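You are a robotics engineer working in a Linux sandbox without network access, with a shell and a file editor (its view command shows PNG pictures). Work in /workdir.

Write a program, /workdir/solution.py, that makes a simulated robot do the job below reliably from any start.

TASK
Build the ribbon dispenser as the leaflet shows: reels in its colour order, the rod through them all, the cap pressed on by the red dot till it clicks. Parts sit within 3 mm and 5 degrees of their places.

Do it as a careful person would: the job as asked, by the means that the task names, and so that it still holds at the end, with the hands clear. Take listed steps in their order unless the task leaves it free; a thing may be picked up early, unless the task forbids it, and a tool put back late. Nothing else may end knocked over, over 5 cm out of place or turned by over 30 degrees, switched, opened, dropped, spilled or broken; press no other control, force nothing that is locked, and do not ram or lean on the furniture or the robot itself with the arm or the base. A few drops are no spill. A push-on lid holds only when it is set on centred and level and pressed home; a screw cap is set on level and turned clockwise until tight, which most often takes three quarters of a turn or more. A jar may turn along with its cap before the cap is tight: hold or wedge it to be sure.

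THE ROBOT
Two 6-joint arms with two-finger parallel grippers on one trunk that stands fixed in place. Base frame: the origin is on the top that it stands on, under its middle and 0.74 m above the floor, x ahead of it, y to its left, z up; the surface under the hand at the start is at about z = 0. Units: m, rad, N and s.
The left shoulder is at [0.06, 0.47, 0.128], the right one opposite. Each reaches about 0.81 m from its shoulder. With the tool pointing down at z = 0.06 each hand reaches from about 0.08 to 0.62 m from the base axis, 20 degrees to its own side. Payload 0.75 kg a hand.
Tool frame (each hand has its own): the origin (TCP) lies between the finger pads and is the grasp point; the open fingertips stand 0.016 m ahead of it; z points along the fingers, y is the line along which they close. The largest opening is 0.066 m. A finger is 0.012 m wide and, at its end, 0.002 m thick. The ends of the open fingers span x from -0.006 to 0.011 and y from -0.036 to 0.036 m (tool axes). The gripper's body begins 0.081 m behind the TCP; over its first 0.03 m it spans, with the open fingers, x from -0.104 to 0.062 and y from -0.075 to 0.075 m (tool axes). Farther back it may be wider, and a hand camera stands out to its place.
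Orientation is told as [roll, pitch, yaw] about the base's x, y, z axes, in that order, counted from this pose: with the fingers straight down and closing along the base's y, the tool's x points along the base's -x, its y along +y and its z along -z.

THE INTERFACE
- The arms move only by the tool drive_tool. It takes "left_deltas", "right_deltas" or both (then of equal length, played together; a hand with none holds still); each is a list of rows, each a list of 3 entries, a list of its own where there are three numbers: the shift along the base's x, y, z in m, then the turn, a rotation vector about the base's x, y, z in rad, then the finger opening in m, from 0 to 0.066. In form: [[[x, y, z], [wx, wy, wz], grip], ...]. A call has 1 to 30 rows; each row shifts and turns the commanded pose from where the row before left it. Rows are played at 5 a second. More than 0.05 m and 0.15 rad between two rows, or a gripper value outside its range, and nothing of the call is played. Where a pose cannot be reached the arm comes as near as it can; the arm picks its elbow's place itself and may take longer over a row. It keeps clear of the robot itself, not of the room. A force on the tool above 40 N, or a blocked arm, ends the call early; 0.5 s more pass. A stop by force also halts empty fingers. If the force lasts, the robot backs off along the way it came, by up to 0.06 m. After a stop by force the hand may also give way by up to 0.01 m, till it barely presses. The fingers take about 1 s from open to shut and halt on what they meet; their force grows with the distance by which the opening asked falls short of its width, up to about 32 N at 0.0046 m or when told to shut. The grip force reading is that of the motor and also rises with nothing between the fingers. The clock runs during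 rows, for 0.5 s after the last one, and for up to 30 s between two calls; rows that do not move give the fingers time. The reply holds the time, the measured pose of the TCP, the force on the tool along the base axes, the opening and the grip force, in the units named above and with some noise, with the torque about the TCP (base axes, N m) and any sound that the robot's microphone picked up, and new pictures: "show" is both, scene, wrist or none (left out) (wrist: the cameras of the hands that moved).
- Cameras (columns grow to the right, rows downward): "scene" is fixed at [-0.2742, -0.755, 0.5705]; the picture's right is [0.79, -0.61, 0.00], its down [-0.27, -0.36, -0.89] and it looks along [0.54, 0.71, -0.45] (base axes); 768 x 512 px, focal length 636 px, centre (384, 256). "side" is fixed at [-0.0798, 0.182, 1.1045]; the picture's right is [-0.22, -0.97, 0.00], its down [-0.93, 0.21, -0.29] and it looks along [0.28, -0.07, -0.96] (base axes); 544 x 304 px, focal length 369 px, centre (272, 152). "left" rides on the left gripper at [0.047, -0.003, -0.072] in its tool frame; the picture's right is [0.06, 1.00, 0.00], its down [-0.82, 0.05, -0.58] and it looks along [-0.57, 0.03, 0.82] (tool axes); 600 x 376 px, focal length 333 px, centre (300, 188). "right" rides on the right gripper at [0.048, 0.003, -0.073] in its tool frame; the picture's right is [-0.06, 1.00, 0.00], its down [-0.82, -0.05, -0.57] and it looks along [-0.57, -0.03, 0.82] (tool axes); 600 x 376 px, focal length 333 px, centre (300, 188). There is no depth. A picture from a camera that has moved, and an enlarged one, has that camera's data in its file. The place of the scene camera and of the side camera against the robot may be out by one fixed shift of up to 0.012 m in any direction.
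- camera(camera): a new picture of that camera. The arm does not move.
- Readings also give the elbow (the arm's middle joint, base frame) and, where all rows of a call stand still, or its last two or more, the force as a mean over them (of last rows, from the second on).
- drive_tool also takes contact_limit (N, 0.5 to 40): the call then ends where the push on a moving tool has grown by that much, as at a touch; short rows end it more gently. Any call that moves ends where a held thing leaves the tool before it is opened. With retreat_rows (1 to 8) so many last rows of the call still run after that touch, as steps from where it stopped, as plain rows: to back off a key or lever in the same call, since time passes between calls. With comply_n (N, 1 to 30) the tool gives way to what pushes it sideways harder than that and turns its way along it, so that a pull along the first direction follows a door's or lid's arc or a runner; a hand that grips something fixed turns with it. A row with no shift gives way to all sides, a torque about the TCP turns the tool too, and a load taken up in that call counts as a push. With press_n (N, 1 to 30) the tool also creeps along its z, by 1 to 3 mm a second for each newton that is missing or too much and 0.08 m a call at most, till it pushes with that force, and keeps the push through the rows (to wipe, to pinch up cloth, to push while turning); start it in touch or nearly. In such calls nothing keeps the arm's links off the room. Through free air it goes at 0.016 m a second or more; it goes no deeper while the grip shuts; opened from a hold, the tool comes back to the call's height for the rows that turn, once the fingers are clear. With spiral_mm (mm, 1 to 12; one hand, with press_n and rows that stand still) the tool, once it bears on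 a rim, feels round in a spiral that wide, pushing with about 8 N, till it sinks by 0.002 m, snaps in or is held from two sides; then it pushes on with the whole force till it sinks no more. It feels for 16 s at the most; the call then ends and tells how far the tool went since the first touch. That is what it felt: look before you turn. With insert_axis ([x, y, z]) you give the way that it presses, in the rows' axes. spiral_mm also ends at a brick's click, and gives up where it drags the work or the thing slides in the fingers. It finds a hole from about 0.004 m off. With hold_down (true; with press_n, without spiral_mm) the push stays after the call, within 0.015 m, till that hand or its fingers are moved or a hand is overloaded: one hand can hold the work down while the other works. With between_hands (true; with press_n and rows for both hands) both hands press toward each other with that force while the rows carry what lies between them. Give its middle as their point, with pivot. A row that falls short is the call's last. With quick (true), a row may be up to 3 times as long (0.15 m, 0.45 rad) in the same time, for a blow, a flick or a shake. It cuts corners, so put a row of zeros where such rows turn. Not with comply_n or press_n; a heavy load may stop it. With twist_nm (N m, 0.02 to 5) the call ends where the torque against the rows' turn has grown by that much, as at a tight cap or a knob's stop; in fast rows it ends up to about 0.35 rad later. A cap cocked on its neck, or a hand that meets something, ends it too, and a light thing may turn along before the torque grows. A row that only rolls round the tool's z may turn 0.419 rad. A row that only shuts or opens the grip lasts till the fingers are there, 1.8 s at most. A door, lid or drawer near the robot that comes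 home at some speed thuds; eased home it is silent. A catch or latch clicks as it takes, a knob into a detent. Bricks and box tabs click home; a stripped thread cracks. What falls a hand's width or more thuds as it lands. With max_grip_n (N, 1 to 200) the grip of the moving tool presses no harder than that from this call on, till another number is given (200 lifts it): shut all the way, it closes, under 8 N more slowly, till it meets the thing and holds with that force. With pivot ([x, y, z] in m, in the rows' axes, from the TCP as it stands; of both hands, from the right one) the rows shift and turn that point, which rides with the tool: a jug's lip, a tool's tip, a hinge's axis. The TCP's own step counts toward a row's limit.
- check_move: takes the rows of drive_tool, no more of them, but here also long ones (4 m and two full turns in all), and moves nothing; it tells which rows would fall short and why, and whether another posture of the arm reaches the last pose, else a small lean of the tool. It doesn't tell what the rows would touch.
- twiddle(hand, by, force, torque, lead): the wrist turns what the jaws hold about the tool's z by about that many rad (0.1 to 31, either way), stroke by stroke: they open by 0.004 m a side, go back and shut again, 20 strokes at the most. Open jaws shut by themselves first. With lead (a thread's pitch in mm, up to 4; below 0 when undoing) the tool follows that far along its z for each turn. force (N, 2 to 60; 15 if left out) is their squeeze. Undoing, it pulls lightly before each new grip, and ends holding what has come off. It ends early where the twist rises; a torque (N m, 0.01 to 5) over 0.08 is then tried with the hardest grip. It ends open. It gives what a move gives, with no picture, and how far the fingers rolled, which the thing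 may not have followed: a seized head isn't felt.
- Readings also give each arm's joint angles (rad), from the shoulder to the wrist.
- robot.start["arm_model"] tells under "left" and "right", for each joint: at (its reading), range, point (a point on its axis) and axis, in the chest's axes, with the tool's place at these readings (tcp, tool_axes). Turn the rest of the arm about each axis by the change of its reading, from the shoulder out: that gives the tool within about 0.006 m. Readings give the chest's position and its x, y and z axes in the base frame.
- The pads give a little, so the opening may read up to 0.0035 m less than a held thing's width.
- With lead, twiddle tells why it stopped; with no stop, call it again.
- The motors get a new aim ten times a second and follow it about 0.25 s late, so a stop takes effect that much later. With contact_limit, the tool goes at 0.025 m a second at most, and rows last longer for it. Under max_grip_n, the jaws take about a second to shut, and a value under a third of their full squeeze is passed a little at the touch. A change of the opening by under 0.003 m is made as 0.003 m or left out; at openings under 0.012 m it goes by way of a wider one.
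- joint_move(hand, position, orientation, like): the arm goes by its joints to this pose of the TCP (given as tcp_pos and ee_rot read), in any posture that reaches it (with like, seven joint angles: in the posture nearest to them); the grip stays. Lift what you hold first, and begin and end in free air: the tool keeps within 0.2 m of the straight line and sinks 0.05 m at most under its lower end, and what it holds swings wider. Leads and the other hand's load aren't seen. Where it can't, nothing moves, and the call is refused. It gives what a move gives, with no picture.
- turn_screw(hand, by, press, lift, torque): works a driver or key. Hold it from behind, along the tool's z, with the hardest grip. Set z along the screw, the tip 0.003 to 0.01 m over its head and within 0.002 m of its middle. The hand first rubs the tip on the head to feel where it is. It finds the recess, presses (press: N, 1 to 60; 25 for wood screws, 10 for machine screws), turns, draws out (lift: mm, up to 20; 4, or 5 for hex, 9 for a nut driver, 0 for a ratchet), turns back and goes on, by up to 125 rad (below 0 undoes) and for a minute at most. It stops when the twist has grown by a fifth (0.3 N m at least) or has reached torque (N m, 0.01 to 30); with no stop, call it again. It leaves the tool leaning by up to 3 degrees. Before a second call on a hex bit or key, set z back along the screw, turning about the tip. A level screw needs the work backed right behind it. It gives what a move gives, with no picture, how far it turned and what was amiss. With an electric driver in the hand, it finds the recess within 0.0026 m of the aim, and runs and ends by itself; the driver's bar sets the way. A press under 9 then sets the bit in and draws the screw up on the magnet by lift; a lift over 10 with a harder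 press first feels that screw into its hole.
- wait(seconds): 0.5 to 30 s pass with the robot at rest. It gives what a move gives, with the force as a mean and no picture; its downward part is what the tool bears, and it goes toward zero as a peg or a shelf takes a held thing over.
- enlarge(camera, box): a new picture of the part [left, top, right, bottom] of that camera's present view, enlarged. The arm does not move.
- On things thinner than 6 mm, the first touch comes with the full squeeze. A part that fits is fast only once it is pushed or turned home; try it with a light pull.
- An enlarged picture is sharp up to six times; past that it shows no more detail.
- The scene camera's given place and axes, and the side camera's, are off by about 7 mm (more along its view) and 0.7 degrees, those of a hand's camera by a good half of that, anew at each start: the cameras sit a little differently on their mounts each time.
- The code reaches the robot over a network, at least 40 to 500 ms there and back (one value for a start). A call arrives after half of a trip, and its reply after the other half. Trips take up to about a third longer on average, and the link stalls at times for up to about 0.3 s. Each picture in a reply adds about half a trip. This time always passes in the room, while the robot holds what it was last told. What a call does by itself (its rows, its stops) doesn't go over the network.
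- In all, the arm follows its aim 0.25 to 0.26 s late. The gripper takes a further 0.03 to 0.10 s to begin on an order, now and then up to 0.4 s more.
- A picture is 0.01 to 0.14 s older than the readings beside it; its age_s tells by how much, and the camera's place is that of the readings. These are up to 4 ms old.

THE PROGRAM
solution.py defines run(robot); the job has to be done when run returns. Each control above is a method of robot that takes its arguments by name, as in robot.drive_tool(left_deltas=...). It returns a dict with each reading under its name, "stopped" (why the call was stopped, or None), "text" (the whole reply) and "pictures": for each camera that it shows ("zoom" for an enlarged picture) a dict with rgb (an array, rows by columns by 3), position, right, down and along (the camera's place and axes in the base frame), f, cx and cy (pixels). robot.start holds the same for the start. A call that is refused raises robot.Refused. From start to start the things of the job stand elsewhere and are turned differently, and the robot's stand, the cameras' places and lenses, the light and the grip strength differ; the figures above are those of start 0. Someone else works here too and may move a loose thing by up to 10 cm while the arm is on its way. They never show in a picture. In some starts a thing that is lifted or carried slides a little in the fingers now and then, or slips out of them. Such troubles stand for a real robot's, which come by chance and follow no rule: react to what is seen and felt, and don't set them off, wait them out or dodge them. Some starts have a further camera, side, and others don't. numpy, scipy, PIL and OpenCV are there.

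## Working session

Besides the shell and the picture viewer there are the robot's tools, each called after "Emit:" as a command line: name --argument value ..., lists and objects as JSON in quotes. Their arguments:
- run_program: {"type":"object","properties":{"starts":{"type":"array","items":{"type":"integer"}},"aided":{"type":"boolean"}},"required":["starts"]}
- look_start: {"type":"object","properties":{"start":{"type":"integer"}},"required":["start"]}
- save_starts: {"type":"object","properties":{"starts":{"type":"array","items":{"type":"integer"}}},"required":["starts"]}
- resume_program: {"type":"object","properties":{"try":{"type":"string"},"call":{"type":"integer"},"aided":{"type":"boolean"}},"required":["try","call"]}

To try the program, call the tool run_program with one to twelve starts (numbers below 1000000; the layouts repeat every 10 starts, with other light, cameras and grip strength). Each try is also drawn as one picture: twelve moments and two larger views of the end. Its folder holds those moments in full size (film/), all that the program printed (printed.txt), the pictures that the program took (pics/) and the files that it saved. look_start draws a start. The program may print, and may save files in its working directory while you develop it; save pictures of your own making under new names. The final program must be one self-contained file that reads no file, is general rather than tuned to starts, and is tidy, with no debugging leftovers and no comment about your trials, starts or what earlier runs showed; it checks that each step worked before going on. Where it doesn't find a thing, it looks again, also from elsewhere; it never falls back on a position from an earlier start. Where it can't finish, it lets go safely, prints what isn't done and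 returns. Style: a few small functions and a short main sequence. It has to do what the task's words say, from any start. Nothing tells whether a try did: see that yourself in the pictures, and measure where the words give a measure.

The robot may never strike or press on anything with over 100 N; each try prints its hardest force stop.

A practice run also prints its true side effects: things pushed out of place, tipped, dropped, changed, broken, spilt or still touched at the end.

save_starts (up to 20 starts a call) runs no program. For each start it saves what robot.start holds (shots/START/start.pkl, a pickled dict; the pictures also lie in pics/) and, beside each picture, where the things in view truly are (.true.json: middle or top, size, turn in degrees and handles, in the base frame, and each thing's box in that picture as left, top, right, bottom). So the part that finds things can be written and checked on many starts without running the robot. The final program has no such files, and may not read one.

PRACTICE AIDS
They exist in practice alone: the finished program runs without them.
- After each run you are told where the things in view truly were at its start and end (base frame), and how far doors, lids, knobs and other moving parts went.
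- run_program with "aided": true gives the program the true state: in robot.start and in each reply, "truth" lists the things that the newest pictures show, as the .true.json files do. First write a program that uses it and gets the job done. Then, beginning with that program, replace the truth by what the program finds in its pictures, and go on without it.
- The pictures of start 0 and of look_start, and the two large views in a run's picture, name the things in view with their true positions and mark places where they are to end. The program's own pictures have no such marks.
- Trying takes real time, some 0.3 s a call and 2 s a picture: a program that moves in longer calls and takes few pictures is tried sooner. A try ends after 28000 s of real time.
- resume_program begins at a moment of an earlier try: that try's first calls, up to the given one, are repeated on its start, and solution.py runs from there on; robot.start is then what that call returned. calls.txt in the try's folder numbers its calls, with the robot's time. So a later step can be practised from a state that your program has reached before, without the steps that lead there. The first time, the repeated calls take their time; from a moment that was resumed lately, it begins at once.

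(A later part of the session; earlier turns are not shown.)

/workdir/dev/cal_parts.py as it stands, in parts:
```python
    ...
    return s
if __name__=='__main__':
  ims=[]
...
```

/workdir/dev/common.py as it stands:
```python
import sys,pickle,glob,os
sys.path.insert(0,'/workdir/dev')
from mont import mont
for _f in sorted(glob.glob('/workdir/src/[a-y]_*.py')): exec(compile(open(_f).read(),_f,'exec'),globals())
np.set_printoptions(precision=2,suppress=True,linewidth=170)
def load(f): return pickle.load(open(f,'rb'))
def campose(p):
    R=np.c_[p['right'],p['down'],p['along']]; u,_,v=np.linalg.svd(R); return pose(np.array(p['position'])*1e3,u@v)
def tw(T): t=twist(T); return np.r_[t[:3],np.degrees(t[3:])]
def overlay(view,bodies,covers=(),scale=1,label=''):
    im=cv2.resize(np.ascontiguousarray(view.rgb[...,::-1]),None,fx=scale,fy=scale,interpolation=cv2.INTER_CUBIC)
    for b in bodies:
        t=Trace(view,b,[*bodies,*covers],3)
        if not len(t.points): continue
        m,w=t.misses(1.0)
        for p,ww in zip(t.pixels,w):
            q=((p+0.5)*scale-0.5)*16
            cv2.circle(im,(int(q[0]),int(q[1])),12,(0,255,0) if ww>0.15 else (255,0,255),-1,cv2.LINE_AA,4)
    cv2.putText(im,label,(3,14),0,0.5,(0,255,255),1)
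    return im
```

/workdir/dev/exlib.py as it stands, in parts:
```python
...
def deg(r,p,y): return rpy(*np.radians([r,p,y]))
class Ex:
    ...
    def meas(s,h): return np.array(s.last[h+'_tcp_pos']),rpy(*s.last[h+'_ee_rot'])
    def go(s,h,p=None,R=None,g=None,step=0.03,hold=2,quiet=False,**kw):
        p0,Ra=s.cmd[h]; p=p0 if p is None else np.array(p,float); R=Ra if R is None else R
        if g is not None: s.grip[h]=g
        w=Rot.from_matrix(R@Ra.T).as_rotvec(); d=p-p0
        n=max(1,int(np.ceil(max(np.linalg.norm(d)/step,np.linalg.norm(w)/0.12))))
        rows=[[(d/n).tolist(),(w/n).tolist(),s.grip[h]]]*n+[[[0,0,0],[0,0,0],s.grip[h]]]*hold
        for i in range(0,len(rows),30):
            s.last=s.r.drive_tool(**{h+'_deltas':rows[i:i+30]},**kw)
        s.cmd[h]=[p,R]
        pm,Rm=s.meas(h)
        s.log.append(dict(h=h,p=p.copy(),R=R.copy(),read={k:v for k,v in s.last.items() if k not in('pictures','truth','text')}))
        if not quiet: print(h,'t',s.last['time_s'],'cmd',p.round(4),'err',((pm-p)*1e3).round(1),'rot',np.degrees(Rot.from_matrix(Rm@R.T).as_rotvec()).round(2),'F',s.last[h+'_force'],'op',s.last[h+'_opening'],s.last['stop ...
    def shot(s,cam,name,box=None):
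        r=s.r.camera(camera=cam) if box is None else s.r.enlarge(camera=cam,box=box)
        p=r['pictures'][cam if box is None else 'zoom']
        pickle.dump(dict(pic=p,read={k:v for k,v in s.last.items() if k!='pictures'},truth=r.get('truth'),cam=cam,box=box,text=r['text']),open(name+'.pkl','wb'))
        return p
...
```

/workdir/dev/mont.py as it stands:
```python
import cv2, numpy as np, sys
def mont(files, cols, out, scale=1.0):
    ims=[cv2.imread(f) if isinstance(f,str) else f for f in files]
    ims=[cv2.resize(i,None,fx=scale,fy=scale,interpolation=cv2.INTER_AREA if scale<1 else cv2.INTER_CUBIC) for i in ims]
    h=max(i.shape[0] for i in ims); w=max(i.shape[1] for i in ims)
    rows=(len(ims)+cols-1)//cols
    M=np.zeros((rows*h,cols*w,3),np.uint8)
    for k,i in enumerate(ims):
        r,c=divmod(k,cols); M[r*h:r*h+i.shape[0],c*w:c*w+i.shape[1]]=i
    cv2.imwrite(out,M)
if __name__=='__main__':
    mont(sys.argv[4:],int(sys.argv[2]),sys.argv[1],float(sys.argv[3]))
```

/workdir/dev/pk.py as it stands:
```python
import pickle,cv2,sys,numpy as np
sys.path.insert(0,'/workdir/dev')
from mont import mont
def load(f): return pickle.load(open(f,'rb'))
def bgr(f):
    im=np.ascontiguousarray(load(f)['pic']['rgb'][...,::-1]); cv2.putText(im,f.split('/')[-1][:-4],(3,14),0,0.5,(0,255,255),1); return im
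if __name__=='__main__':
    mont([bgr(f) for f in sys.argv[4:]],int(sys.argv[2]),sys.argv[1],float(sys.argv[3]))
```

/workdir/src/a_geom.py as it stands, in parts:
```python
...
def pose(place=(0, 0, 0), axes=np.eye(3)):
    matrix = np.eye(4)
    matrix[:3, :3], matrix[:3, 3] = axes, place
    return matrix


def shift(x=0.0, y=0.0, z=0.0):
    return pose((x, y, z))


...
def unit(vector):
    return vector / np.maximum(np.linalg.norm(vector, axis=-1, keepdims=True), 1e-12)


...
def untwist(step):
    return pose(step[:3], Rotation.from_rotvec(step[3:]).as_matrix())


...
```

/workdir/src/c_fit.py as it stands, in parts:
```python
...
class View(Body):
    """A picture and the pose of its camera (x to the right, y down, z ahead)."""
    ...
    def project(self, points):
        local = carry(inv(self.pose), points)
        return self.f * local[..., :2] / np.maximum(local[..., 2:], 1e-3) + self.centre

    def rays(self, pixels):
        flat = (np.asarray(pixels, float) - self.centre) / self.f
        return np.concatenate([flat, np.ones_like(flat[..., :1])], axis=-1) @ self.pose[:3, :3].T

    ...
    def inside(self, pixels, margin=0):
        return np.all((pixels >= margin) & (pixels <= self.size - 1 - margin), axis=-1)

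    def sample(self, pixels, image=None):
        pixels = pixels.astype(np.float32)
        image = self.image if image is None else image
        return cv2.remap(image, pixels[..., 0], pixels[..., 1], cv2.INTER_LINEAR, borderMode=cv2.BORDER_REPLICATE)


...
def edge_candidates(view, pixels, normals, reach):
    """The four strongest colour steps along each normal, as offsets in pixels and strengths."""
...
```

View /workdir/dev/m1.png

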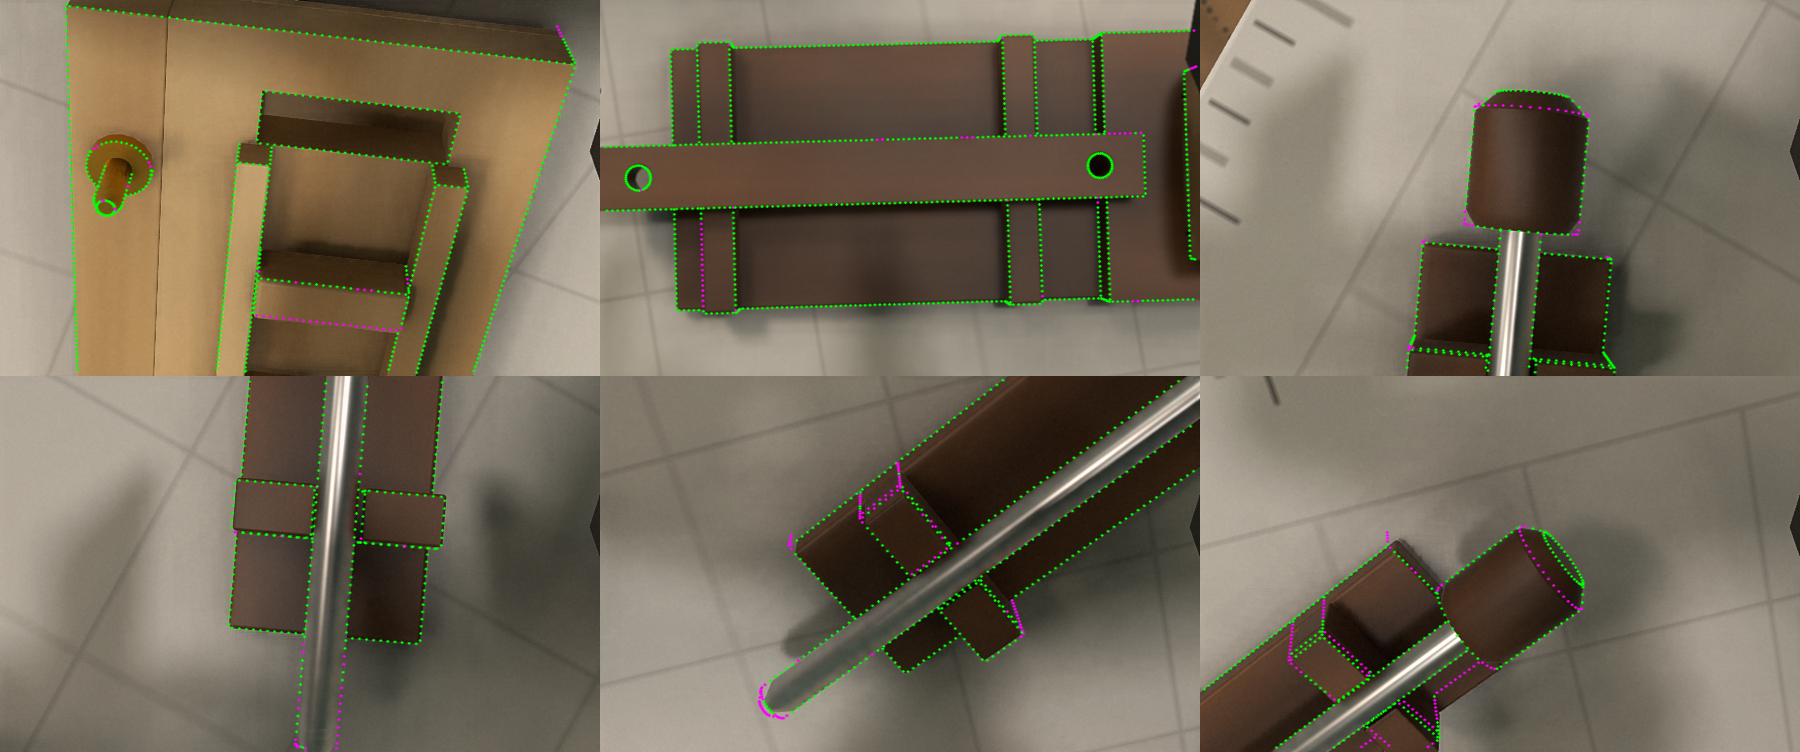

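```bash
cd /workdir/dev; python3 - <<'E'
from common import *
ims=[]
for n in ['fl66','fl40','fl24','fl0']:
    p=load(f'/workdir/runs/004_start4/{n}.pkl')['pic']
    im=(np.clip(p['rgb'][80:,:,::-1]/140.,0,1)**0.7*255).astype(np.uint8)
    im=cv2.resize(im,None,fx=1.5,fy=1.5,interpolation=cv2.INTER_CUBIC)
    ims.append(im)
mont(ims,2,'m1.png')
R0=np.diag([-1.,1,-1])
for s in range(0,20,3):
    st=load(f'/workdir/shots/{s}/start.pkl')
    for h in('left','right'):
        T=pose(np.array(st[h+'_tcp_pos'])*1e3,Rotation.from_euler('xyz',st[h+'_ee_rot']).as_matrix()@R0); p=st['pictures'][h]
        g=p['rgb'].astype(float).mean(2)
        print(s,h,tw(inv(T)@campose(p)),p['f'],p['rgb'].shape,p['cx'],p['cy'])
mont([load(f'/workdir/shots/{s}/start.pkl')['pictures'][h]['rgb'][...,::-1] for s in range(1,9) for h in('left','right')],4,'m2.png',0.6)
E
```

```text
0 left [ 47.26  -2.66 -71.98 -27.99 -26.47  83.6 ] 332.9 (376, 600, 3) 300.0 188.0
0 right [ 48.02   2.31 -73.78 -26.82 -28.53  90.19] 332.9 (376, 600, 3) 300.0 188.0
3 left [ 47.41  -2.28 -73.69 -28.05 -26.34  83.56] 332.9 (376, 600, 3) 300.0 188.0
3 right [ 48.47   3.01 -74.   -26.84 -28.48  90.17] 332.9 (376, 600, 3) 300.0 188.0
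6 left [ 46.96  -2.82 -73.57 -28.02 -26.39  83.61] 332.9 (376, 600, 3) 300.0 188.0
6 right [ 47.71   3.69 -74.39 -26.89 -28.52  90.13] 332.9 (376, 600, 3) 300.0 188.0
9 left [ 48.06  -3.2  -73.67 -28.19 -26.55  83.68] 332.9 (376, 600, 3) 300.0 188.0
9 right [ 46.97   2.69 -74.28 -26.9  -28.57  90.28] 332.9 (376, 600, 3) 300.0 188.0
12 left [ 46.39  -2.9  -70.7  -28.04 -26.42  83.56] 332.9 (376, 600, 3) 300.0 188.0
12 right [ 47.84   2.27 -73.76 -26.87 -28.45  90.2 ] 332.9 (376, 600, 3) 300.0 188.0
15 left [ 47.76  -3.15 -73.58 -28.2  -26.32  83.67] 332.9 (376, 600, 3) 300.0 188.0
15 right [ 46.84   2.34 -74.14 -26.96 -28.38  90.27] 332.9 (376, 600, 3) 300.0 188.0
18 left [ 48.12  -3.16 -73.57 -28.11 -26.41  83.61] 332.9 (376, 600, 3) 300.0 188.0
18 right [ 47.36   2.39 -74.18 -26.91 -28.44  90.14] 332.9 (376, 600, 3) 300.0 188.0
```

View /workdir/dev/m1.png

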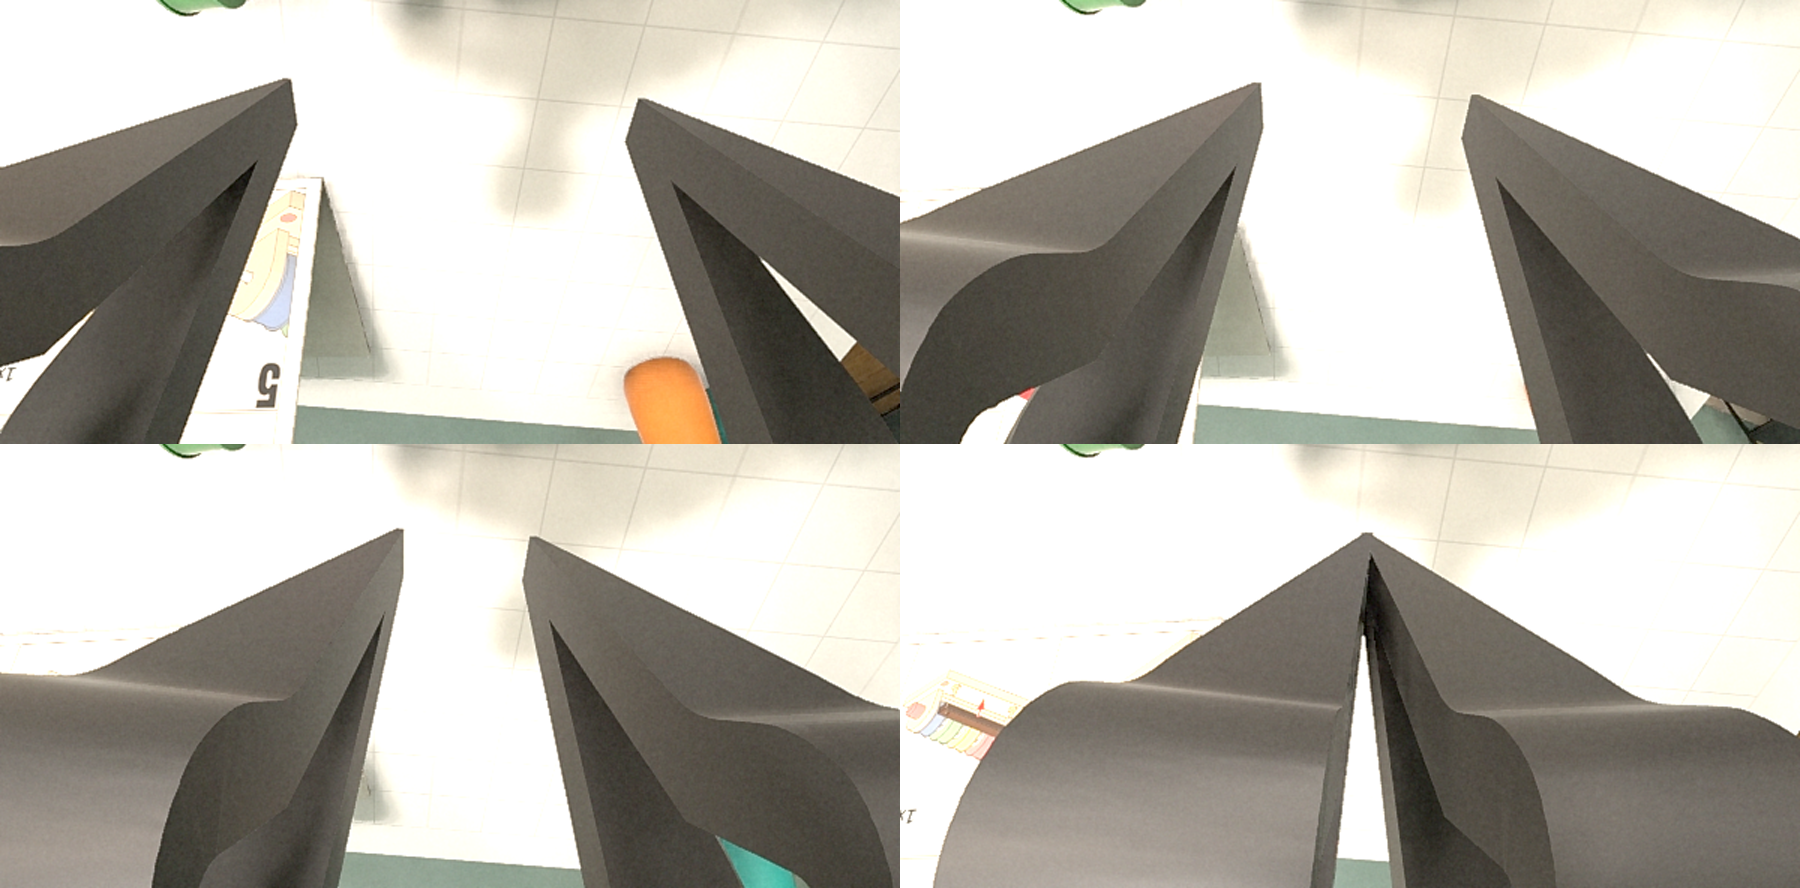

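View /workdir/dev/m2.png

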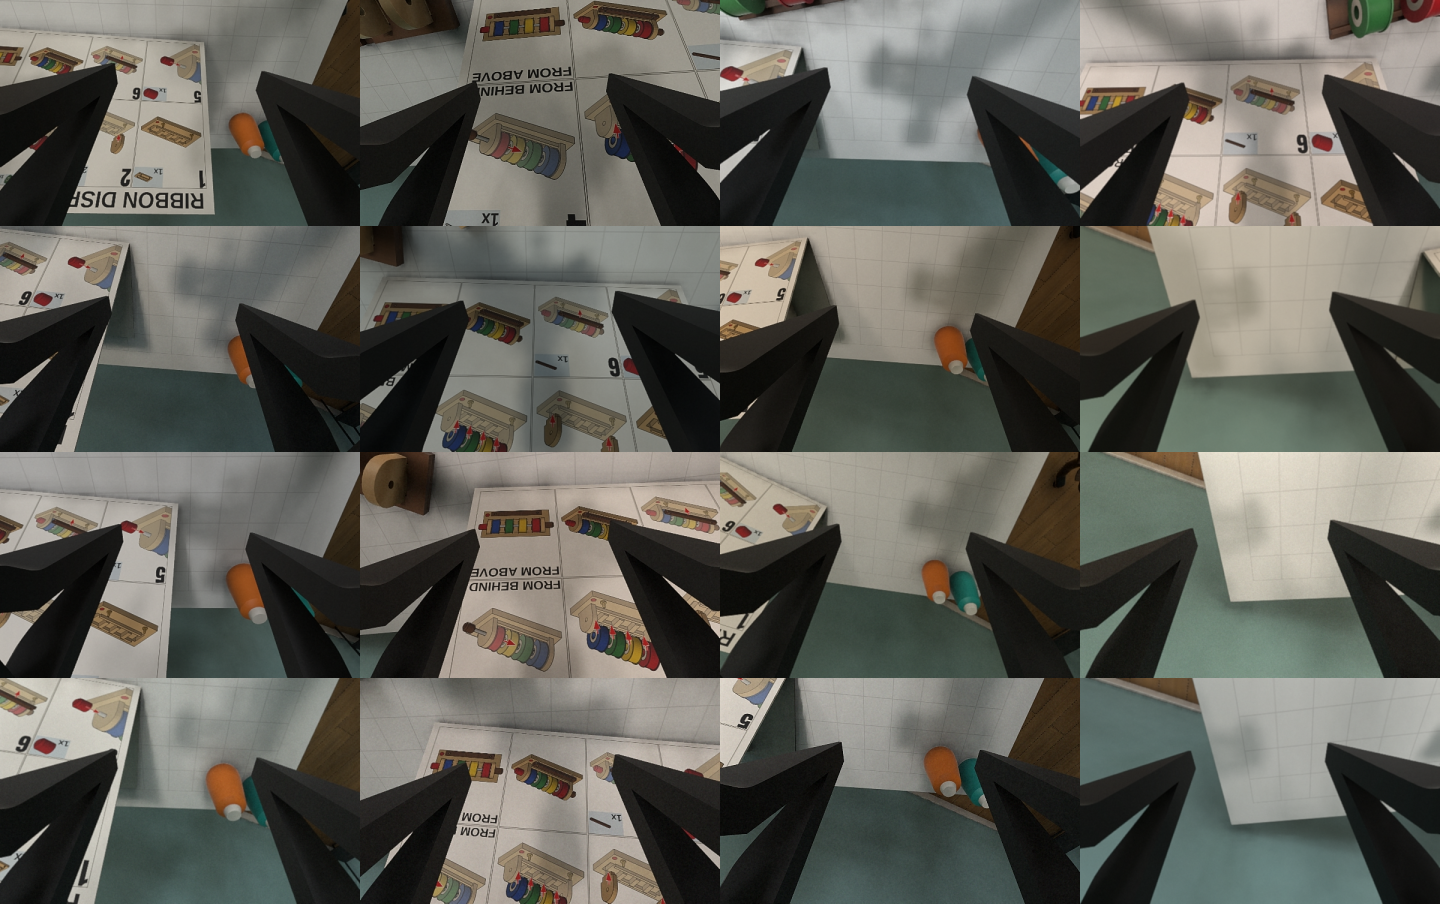

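```bash
cd /workdir/dev; cat > cal_fing.py <<'E'
from common import *
from scipy.optimize import least_squares
R0=np.diag([-1.,1,-1])
NOM={'left':pose((47,-3,-72),np.c_[[0.06,1.0,0.0],[-0.82,0.05,-0.58],[-0.57,0.03,0.82]]),'right':None}
def given(p,read,h):
    T=pose(np.array(read[h+'_tcp_pos'])*1e3,Rotation.from_euler('xyz',read[h+'_ee_rot']).as_matrix()@R0); return inv(T)@campose(p)
nom={}
for h in('left','right'):
    G=[given(st['pictures'][h],st,h) for st in [load(f'/workdir/shots/{s}/start.pkl') for s in range(20)]]
    nom[h]=pose(np.mean([g[:3,3] for g in G],0),Rotation.from_matrix([g[:3,:3] for g in G]).mean().as_matrix()); print(h,nom[h][:3,3])
def lines(P,op):
    xa,xb,zt,t,yi,xc,yc,xd,yd=P; out=[]
    for k in(-1,1):
        f=lambda x,y,z:np.array([x,k*(op/2+y),z])
        out+=[(f(xa,yi,zt),f(xb,yi,zt),0.15,0.85),(f(xb,yi,zt),f(xc,yc,-35),0.03,0.9),(f(xa,yi+t,zt),f(xd,yd,-35),0.03,0.7)]
    return out
def measure(v,L,reach):
    out=[]
    for a,b,u0,u1 in L:
        pts=a+np.outer(np.linspace(u0,u1,25),b-a); px=v.project(pts); d=unit(px[-1]-px[0]); n=np.tile([d[1],-d[0]],(25,1))
        o,s=edge_candidates(v,px,n,reach); ok=v.inside(px,6)&(s[:,0]>8); out.append((px+n*o[:,:1])[ok])
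    return out
def resid(v,L,M):
    r=[]
    for (a,b,_,_),m in zip(L,M):
        p,q=v.project([a,b]); d=unit(q-p); r.append((m-p)@[d[1],-d[0]])
    return np.concatenate(r)
groups=[]
for h in('left','right'):
    g=[]
    for o in(66,56,40,24,12):
        d=load(f'/workdir/runs/004_start4/f{h[0]}{o}.pkl'); g.append((View(d['pic'],nom[h]),d['read'][h+'_opening']*1e3))
    groups.append((h,g))
for s in range(20):
    if s==4: continue
    st=load(f'/workdir/shots/{s}/start.pkl')
    for h in('left','right'): groups.append((h,[(View(st['pictures'][h],nom[h]),st[h+'_opening']*1e3)]))
v=groups[0][1][0][0]
for px in[(193.3,133.3),(198,164),(118.7,376),(33,238.7)]:
    r=v.rays(px); c=v.pose[:3,3]; print(c+r*(-33-c[1])/r[1])
P=np.array([5,-6,16,1.5,0,-18,0,19,17.]); C=np.zeros((len(groups),6)); sig=np.r_[3,3,3,np.radians([.4]*3)]
for it,reach in enumerate([30,20,12,6,3,3]):
    M=[]
    for (h,g),c in zip(groups,C):
        for v,op in g: v.pose=nom[h]@untwist(c); M.append(measure(v,lines(P,op),reach))
    def f(x):
        r=[];i=0
        for (h,g),c in zip(groups,x[9:].reshape(-1,6)):
            for v,op in g: v.pose=nom[h]@untwist(c); r.append(resid(v,lines(x[:9],op),M[i])/0.4); i+=1
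            r.append(c/sig)
        r.append((x[:9]-P)*0.05)
        return np.concatenate(r)
    S=least_squares(f,np.r_[P,C.ravel()],loss='soft_l1',x_scale='jac',max_nfev=12); P=S.x[:9]; C=S.x[9:].reshape(-1,6); print(reach,P,np.median(np.abs(S.fun))*0.4)
D=np.array([np.r_[(nom[h]@untwist(c))[:3,3]-nom[h][:3,3],np.degrees(c[3:])] for (h,g),c in zip(groups,C)])
print(D[:8]); print(D.mean(0),D.std(0),np.abs(D).max(0))
E
time python3 cal_fing.py
```

```text
left [ 47.64  -2.98 -73.29]
right [ 47.51   2.9  -74.02]
[  0.29 -33.    20.59]
[-11.13 -33.    21.16]
[-19.27 -33.   -42.43]
[ 17.98 -33.   -44.32]
30 [  5.07  -5.18  15.99   1.69   0.08 -17.31   0.32  19.    17.  ] 4.194743502546699
20 [  5.12  -4.37  16.06   1.81   0.13 -15.56   1.3   18.68  16.02] 0.8862199555772806
12 [  5.15  -4.5   16.09   1.96   0.15 -15.35   1.53  18.57  15.9 ] 0.4804431105083864
6 [  5.16  -4.57  16.07   2.08   0.16 -15.4    1.61  18.53  16.08] 0.2861286399908258
3 [  5.15  -4.47  15.98   2.66   0.16 -15.87   1.91  18.29  17.18] 0.1625148101273553
3 [  5.74  -3.82  15.43   2.79   0.07 -20.89   4.7   17.25  21.75] 0.10955082758549675
[[ 1.65 -2.61  2.78  0.05 -0.18  0.04]
 [-2.12 -1.39 -0.75 -0.48 -0.31  0.01]
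 [ 3.18 -0.38 -8.65 -0.11  0.3  -0.17]
 [-3.35 -0.72  1.04 -0.99  0.44  0.14]
 [-4.72 -5.17  4.56 -1.32  1.1  -0.66]
 [ 2.74 -1.01 -1.58 -0.73 -0.14  0.38]
 [-2.66  0.6   4.71 -1.47 -0.2  -0.13]
 [-0.1   2.03  3.94 -0.45  0.31  0.04]]
[-1.09 -0.54 -0.32 -0.46 -0.1  -0.05] [3.04 1.92 4.14 0.63 0.44 0.37] [8.05 5.21 8.67 2.72 1.61 1.34]
real	1m41.722s
user	1m53.839s
sys	0m0.619s
```

```bash
cd /workdir; python3 - <<'E'
s=open('dev/exlib.py').read()
s=s.replace("        s.cmd[h]=[p,R]\n","        s.cmd[h]=[p,R]\n        if 'out of reach' in s.last['text'] or s.last['stopped']:\n            print('SHORT',[l for l in s.last['text'].split('\\n') if 'reach' in l],s.last['stopped']); s.cmd[h]=list(s.meas(h))\n")
open('dev/exlib.py','w').write(s)
E
cat dev/exlib.py > solution.py; cat >> solution.py <<'E'
def run(robot):
    e=Ex(robot); rng=np.random.default_rng(1)
    e.go('right',[0.26,-0.33,0.27],deg(0,0,0),quiet=True); e.go('left',[0.26,0.33,0.27],deg(0,0,0),quiet=True)
    T={t['name']:t for c in ('scene','side') for t in robot.camera(camera=c)['truth']}
    pickle.dump((T,robot.start['arm_model']),open('truth.pkl','wb'))
    b=np.array(T['dispenser base']['centre']); ya=T['dispenser base']['yaw']+90
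    ux=np.array([np.sin(np.radians(ya)),-np.cos(np.radians(ya)),0])
    for h,k in(('right',-1),('left',1)):
        e.go(h,[0.26,0.3*k,0.27],deg(0,20,0),quiet=True); e.shot(h,h+'_sv0')
        e.go(h,[0.14,0.22*k,0.27],deg(0,35,0),quiet=True); e.shot(h,h+'_sv1')
        e.go(h,[0.22,0.1*k,0.25],deg(0,20,0),quiet=True); e.shot(h,h+'_sv2')
        for g in [0.04,0.016,0.066]:
            e.go(h,g=g,hold=6,quiet=True); e.shot(h,'%s_f%d'%(h,round(g*1000)))
        i=0
        for off,z,pitch,yaw in [(0,.16,20,0),(0,.11,10,0),(.06,.1,10,0),(-.06,.1,10,0),(-.06,.13,20,-30*k),(-.06*k,.12,0,-90*k),(-.1*k,.12,0,-90*k),(-.14*k,.12,-10,-90*k),(-.18*k,.11,-20,-90*k),(-.14*k,.12,-10,-90*k),(-.1*k,.12,0,-90*k),(0,.14,20,-60*k),(0,.11,10,0)]:
            e.go(h,b*[1,1,0]+off*ux+[-0.02*(abs(yaw)<45),0,z],deg(0,pitch,ya+yaw),quiet=True); e.shot(h,'%s_v%02d'%(h,i)); i+=1
        p=e.cmd[h][0].copy(); R=e.cmd[h][1].copy()
        for ax in range(6):
            for sg in (1,-1,-1,1):
                if ax<3: p[ax]+=0.008*sg
                else: R=Rot.from_rotvec(np.eye(3)[ax-3]*0.04*sg).as_matrix()@R
                e.go(h,p.copy(),R,quiet=True); e.shot(h,'%s_v%02d'%(h,i)); i+=1
        e.go(h,[0.26,0.33*k,0.27],deg(0,0,0),quiet=True)
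    pickle.dump(e.log,open('log.pkl','wb'))
E
```

```text
(no output)
```

Emit:
run_program --starts '[2,5,8]' --aided true

```text
start 2: the program ran to its end; ended at 191 s after 178 calls; force stops 0; side effects: none; picture: runs/005_start2/film.png
truly, at the start (base frame, m): dispenser base middle [0.149, -0.046, 0.018], turned -107.0 degrees; dispenser cheek middle [0.223, -0.265, 0.043], turned -88.0 degrees; dispenser cheek middle [0.225, -0.325, 0.043], turned -88.0 degrees; red satin reel middle [0.32, 0.104, 0.038], turned -77.0 degrees; yellow satin reel middle [0.292, 0.221, 0.038], turned -77.0 degrees; green satin reel middle [0.333, 0.046, 0.038], turned -77.0 degrees; blue satin reel middle [0.306, 0.163, 0.038], turned -77.0 degrees; guide bar middle [0.228, -0.425, 0.024], turned -88.0 degrees; reel rod middle [0.11, 0.257, 0.024], turned -25.0 degrees; red rod cap middle [-0.008, -0.265, 0.02], turned 120.0 degrees; leaflet middle [0.491, -0.124, 0.133], turned -92.0 degrees; reel cradle middle [0.313, 0.133, 0.008], turned -77.0 degrees; orange overlock cone middle [0.53, 0.405, 0.051], turned -90.0 degrees; rod rest middle [0.109, 0.253, 0.012], turned -115.0 degrees; parts board middle [0.226, -0.36, 0.009], turned -88.0 degrees; teal overlock cone middle [0.55, 0.48, 0.051], turned -90.0 degrees
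truly, at the end (base frame, m): dispenser base middle [0.149, -0.046, 0.018], turned -107.0 degrees; dispenser cheek middle [0.223, -0.265, 0.043], turned -88.0 degrees; dispenser cheek middle [0.225, -0.325, 0.043], turned -88.0 degrees; red satin reel middle [0.32, 0.104, 0.038], turned -77.0 degrees; yellow satin reel middle [0.292, 0.221, 0.038], turned -77.0 degrees; green satin reel middle [0.333, 0.046, 0.038], turned -77.0 degrees; blue satin reel middle [0.306, 0.163, 0.038], turned -77.0 degrees; guide bar middle [0.228, -0.425, 0.024], turned -88.0 degrees; reel rod middle [0.11, 0.257, 0.024], turned -25.0 degrees; red rod cap middle [-0.008, -0.265, 0.02], turned 120.0 degrees; parts board middle [0.226, -0.36, 0.009], turned -88.0 degrees; rod rest middle [0.109, 0.253, 0.012], turned -115.0 degrees; reel cradle middle [0.313, 0.133, 0.008], turned -77.0 degrees; orange overlock cone middle [0.53, 0.405, 0.051], turned -90.0 degrees; leaflet middle [0.491, -0.124, 0.133], turned -92.0 degrees; cap rest middle [-0.008, -0.265, 0.006], turned -60.0 degrees
SHORT ['left hand out of reach, approached as far as the arm can: row 3 (row 3: the arm is stretched; short by 0.008 m and 0.0 rad)'] None
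SHORT ['left hand out of reach, approached as far as the arm can: row 6 (row 6: joint 5 at its end (1 is at the shoulder); short by 0.015 m and 0.087 rad)'] None

start 5: the program ran to its end; ended at 187 s after 178 calls; force stops 0; side effects: none; picture: runs/005_start5/film.png
truly, at the start (base frame, m): dispenser base middle [0.202, -0.045, 0.018], turned -58.0 degrees; dispenser cheek middle [0.326, -0.224, 0.043], turned -118.0 degrees; dispenser cheek middle [0.298, -0.277, 0.043], turned -118.0 degrees; red satin reel middle [0.223, 0.182, 0.038], turned -76.0 degrees; yellow satin reel middle [0.194, 0.298, 0.038], turned -76.0 degrees; green satin reel middle [0.238, 0.124, 0.038], turned -76.0 degrees; blue satin reel middle [0.208, 0.24, 0.038], turned -76.0 degrees; guide bar middle [0.251, -0.365, 0.024], turned -118.0 degrees; reel rod middle [0.024, 0.224, 0.024], turned -23.0 degrees; red rod cap middle [0.015, -0.286, 0.02], turned 94.0 degrees; leaflet middle [0.464, 0.063, 0.133], turned -95.0 degrees; reel cradle middle [0.216, 0.211, 0.008], turned -76.0 degrees; orange overlock cone middle [0.53, 0.405, 0.051], turned -90.0 degrees; parts board middle [0.281, -0.307, 0.009], turned -118.0 degrees; teal overlock cone middle [0.55, 0.48, 0.051], turned -90.0 degrees; rod rest middle [0.023, 0.22, 0.012], turned -113.0 degrees
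truly, at the end (base frame, m): dispenser base middle [0.202, -0.045, 0.018], turned -58.0 degrees; dispenser cheek middle [0.326, -0.224, 0.043], turned -118.0 degrees; dispenser cheek middle [0.298, -0.277, 0.043], turned -118.0 degrees; red satin reel middle [0.223, 0.182, 0.038], turned -76.0 degrees; yellow satin reel middle [0.194, 0.298, 0.038], turned -76.0 degrees; green satin reel middle [0.238, 0.124, 0.038], turned -76.0 degrees; blue satin reel middle [0.208, 0.24, 0.038], turned -76.0 degrees; guide bar middle [0.251, -0.365, 0.024], turned -118.0 degrees; reel rod middle [0.024, 0.224, 0.024], turned -23.0 degrees; red rod cap middle [0.015, -0.286, 0.02], turned 94.0 degrees; parts board middle [0.281, -0.307, 0.009], turned -118.0 degrees; reel cradle middle [0.216, 0.211, 0.008], turned -76.0 degrees; orange overlock cone middle [0.53, 0.405, 0.051], turned -90.0 degrees; cap rest middle [0.015, -0.286, 0.006], turned -86.0 degrees; rod rest middle [0.023, 0.22, 0.012], turned -113.0 degrees; leaflet middle [0.464, 0.063, 0.133], turned -95.0 degrees
SHORT ['left hand out of reach, approached as far as the arm can: row 6 (row 6: the arm is stretched; short by 0.008 m and 0.052 rad)'] None

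start 8: the program ran to its end; ended at 199 s after 178 calls; force stops 0; side effects: none; picture: runs/005_start8/film.png
truly, at the start (base frame, m): dispenser base middle [0.143, 0.023, 0.018], turned -75.0 degrees; dispenser cheek middle [0.201, -0.144, 0.043], turned -95.0 degrees; dispenser cheek middle [0.195, -0.204, 0.043], turned -95.0 degrees; red satin reel middle [0.23, 0.293, 0.038], turned -90.0 degrees; yellow satin reel middle [0.231, 0.413, 0.038], turned -90.0 degrees; green satin reel middle [0.23, 0.233, 0.038], turned -90.0 degrees; blue satin reel middle [0.231, 0.353, 0.038], turned -90.0 degrees; guide bar middle [0.187, -0.304, 0.024], turned -95.0 degrees; reel rod middle [0.008, 0.249, 0.024], turned -28.0 degrees; red rod cap middle [0.035, -0.22, 0.02], turned 71.0 degrees; orange overlock cone middle [0.53, 0.505, 0.051], turned -90.0 degrees; reel cradle middle [0.23, 0.323, 0.008], turned -90.0 degrees; teal overlock cone middle [0.55, 0.58, 0.051], turned -90.0 degrees; parts board middle [0.192, -0.239, 0.009], turned -95.0 degrees
truly, at the end (base frame, m): dispenser base middle [0.143, 0.023, 0.018], turned -75.0 degrees; dispenser cheek middle [0.201, -0.144, 0.043], turned -95.0 degrees; dispenser cheek middle [0.195, -0.204, 0.043], turned -95.0 degrees; red satin reel middle [0.23, 0.293, 0.038], turned -90.0 degrees; yellow satin reel middle [0.231, 0.413, 0.038], turned -90.0 degrees; green satin reel middle [0.23, 0.233, 0.038], turned -90.0 degrees; blue satin reel middle [0.231, 0.353, 0.038], turned -90.0 degrees; guide bar middle [0.187, -0.304, 0.024], turned -95.0 degrees; reel rod middle [0.008, 0.249, 0.024], turned -28.0 degrees; red rod cap middle [0.035, -0.22, 0.02], turned 71.0 degrees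; reel cradle middle [0.23, 0.323, 0.008], turned -90.0 degrees; parts board middle [0.192, -0.239, 0.009], turned -95.0 degrees; cap rest middle [0.035, -0.22, 0.006], turned -109.0 degrees; rod rest middle [0.007, 0.244, 0.012], turned -117.0 degrees; leaflet middle [0.431, 0.017, 0.133], turned -102.0 degrees; orange overlock cone middle [0.53, 0.505, 0.051], turned -90.0 degrees
SHORT ['right hand out of reach, approached as far as the arm can: row 3 (row 3: the arm is stretched; short by 0.006 m and 0.105 rad)'] None
```

```bash
cd /workdir; ls runs runs/005_start2 | head -30; python3 dev/pk.py dev/m1.png 3 0.9 runs/005_start2/{right_sv0,right_sv1,right_sv2,left_sv0,left_sv1,left_sv2}.pkl runs/005_start8/{right_sv0,right_sv1,right_sv2,left_sv0,left_sv1,left_sv2}.pkl
```

```text
runs:
002_start4
003_start4
004_start4
005_start2
005_start5
005_start8

runs/005_start2:
calls.txt
film
film.png
left_f16.pkl
left_f40.pkl
left_f66.pkl
left_sv0.pkl
left_sv1.pkl
left_sv2.pkl
left_v00.pkl
left_v01.pkl
left_v02.pkl
left_v03.pkl
left_v04.pkl
left_v05.pkl
left_v06.pkl
left_v07.pkl
left_v08.pkl
left_v09.pkl
left_v10.pkl
left_v11.pkl
```

View /workdir/dev/m1.png

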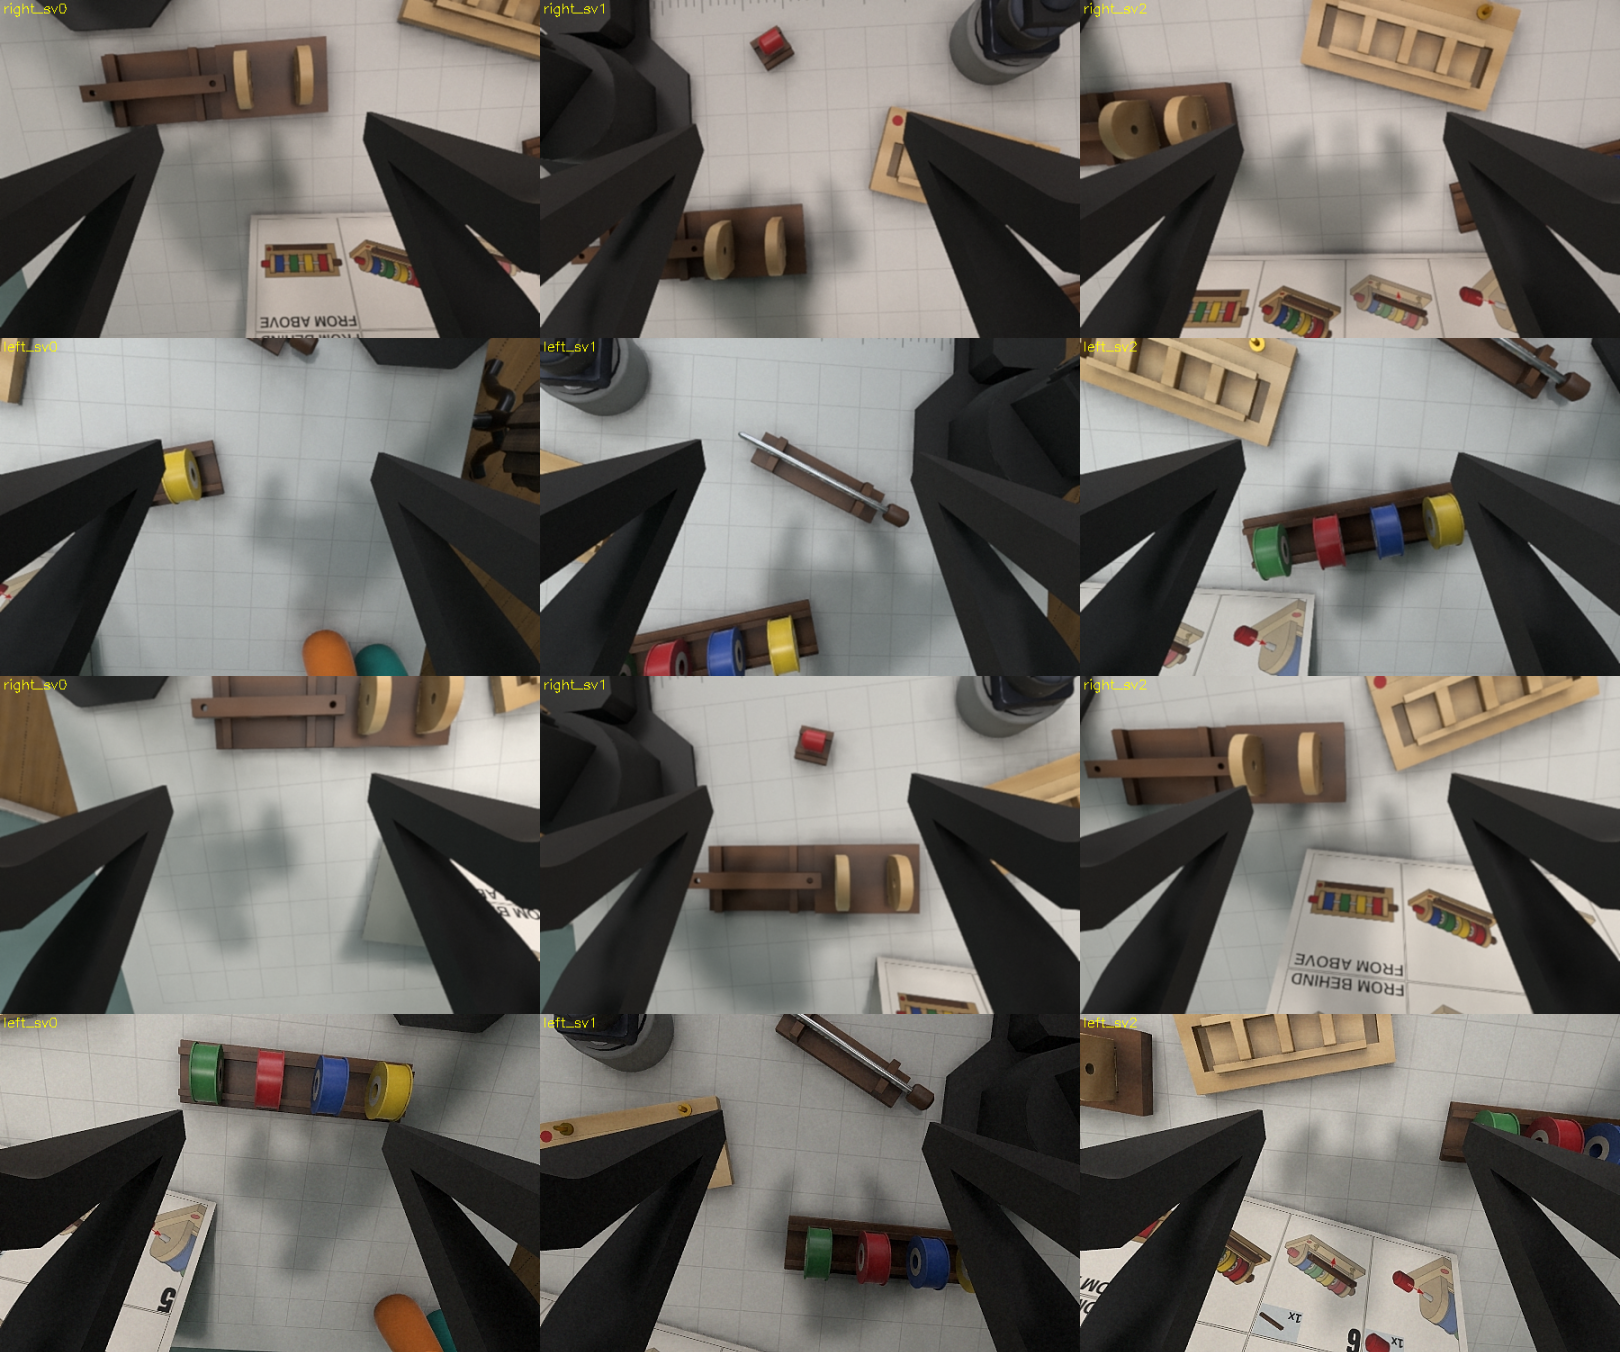

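```bash
cd /workdir/dev; cat > cal_fing.py <<'E'
from common import *
from scipy.optimize import least_squares
R0=np.diag([-1.,1,-1])
def toolpose(read,h): return pose(np.array(read[h+'_tcp_pos'])*1e3,Rotation.from_euler('xyz',read[h+'_ee_rot']).as_matrix()@R0)
nom={}
for h in('left','right'):
    G=[inv(toolpose(st,h))@campose(st['pictures'][h]) for st in [load(f'/workdir/shots/{s}/start.pkl') for s in range(20)]]
    nom[h]=pose(np.mean([g[:3,3] for g in G],0),Rotation.from_matrix([g[:3,:3] for g in G]).mean().as_matrix())
def lines(P,op):
    xa,xb,zt,t,yi,xc,yc,xd,yd=P; out=[]
    for k in(-1,1):
        f=lambda x,y,z:np.array([x,k*(op/2+y),z])
        out+=[(f(xa,yi,zt),f(xb,yi,zt),0.15,0.85),(f(xb,yi,zt),f(xc,yc,-35),0.03,0.9),(f(xa,yi+t,zt),f(xd,yd,-35),0.03,0.6)]
    return out
def score(v,L):
    g=v.image.mean(2); s=0
    for i,(a,b,u0,u1) in enumerate(L):
        px=v.project(a+np.outer(np.linspace(u0,u1,12),b-a)); d=unit(px[-1]-px[0]); n=np.array([d[1],-d[0]])
        s+=np.abs((v.sample((px+2*n)[None],g)-v.sample((px-2*n)[None],g)).mean())
    return s
def measure(v,L,reach):
    out=[]
    for i,(a,b,u0,u1) in enumerate(L):
        pts=a+np.outer(np.linspace(u0,u1,30),b-a); px=v.project(pts); d=unit(px[-1]-px[0]); n=np.tile([d[1],-d[0]],(30,1))
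        o,s=edge_candidates(v,px,n,reach); ok=v.inside(px,reach+2)&(s[:,0]>20); m=(px+n*o[:,:1])[ok]
        if len(m)<10 or (i%3==0 and v.op<30): out.append(np.zeros((0,2))); continue
        vx,vy,x0,y0=cv2.fitLine(m.astype(np.float32),cv2.DIST_WELSCH,0.5,0.01,0.01).ravel(); dd=np.array([vx,vy]); t=(m-[x0,y0])@dd
        out.append(np.array([x0,y0])+np.outer([t.min(),t.max()],dd))
    return out
def resid(v,L,M):
    r=[]
    for (a,b,_,_),m in zip(L,M):
        p,q=v.project([a,b]); d=unit(q-p); r.append((m-p)@[d[1],-d[0]])
    return np.concatenate(r)
if __name__=='__main__':
  groups=[]
  def mk(f,h):
    d=load(f); v=View(d['pic'],nom[h]); v.op=d['read'][h+'_opening']*1e3; return v
  for h in('left','right'):
    groups.append((h,[mk(f'/workdir/runs/004_start4/f{h[0]}{o}.pkl',h) for o in(66,56,40,24,12)]))
    for s in(2,5,8): groups.append((h,[mk(f'/workdir/runs/005_start{s}/{h}_f{o}.pkl',h) for o in(66,40,16)]))
  P=np.array([5.7,-5.7,16,1.7,0,-13,1,23,17.]); C=np.zeros((len(groups),6)); sig=np.r_[3,3,3,np.radians([.4]*3)]
  for (h,g),c in zip(groups,C):
    v=g[0]; best=-1
    for t in itertools.product(np.arange(-8,8.1,1),np.arange(-8,8.1,1),np.arange(-9,9.1,3)):
        v.pose=nom[h]@shift(*t); s=score(v,[l for i,l in enumerate(lines(P,v.op))])
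        if s>best: best=s; c[:3]=t
  for it,reach in enumerate([14,10,6,3,3]):
    M=[]
    for (h,g),c in zip(groups,C):
        for v in g: v.pose=nom[h]@untwist(c); M.append(measure(v,lines(P,v.op),reach))
    def f(x):
        r=[];i=0
        for (h,g),c in zip(groups,x[9:].reshape(-1,6)):
            T=nom[h]@untwist(c)
            for v in g: v.pose=T; r.append(resid(v,lines(x[:9],v.op),M[i])/0.3); i+=1
            r.append(c/sig)
        return np.concatenate(r)
    S=least_squares(f,np.r_[P,C.ravel()],loss='soft_l1',x_scale='jac',max_nfev=25); P=S.x[:9]; C=S.x[9:].reshape(-1,6); print(reach,P,np.median(np.abs(S.fun))*0.3,np.percentile(np.abs(S.fun),95)*.3)
  D=np.array([np.r_[(nom[h]@untwist(c))[:3,3]-nom[h][:3,3],np.degrees(c[3:])] for (h,g),c in zip(groups,C)])
  print(D); print(D.mean(0),D.std(0))
E
time python3 cal_fing.py
```

```text
14 [  6.43  -3.15  15.1    2.43  -0.02 -21.11   4.98  17.52  22.02] 0.15184337559026584 1.5822378799200478
10 [  8.31  -1.51  15.36   1.78  -0.06 -19.92   5.09  18.29  24.23] 0.11321302517223031 0.4617783562210572
6 [  8.32  -1.48  15.22   1.92  -0.06 -19.84   5.08  18.39  24.01] 0.11786637723949542 0.4229131602307555
3 [  8.34  -1.47  15.22   1.87  -0.06 -19.84   5.08  18.37  24.05] 0.11491029118507982 0.40230421930668264
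3 [  8.34  -1.47  15.21   1.88  -0.06 -19.84   5.08  18.37  24.06] 0.11864461201393804 0.4141628972916585
[[ 3.66 -3.59  3.19 -0.07  0.39  0.02]
 [-2.    0.33  3.81 -0.19  0.03 -0.07]
 [ 3.44 -2.44 -5.76  0.3  -0.15 -0.43]
 [-2.2  -4.34 -1.53 -0.12 -0.28  0.01]
 [-0.4  -1.52 -0.68 -0.26 -0.26 -0.02]
 [ 1.3   2.21  3.91  0.04  0.19  0.  ]
 [ 0.45 -1.26 -1.9   0.32 -0.18  0.38]
 [-1.03  0.64 -0.98 -0.21 -0.3  -0.08]]
[ 0.4  -1.25  0.01 -0.02 -0.07 -0.02] [2.12 2.08 3.17 0.21 0.23 0.21]
real	1m2.596s
user	1m7.769s
sys	0m0.244s
```

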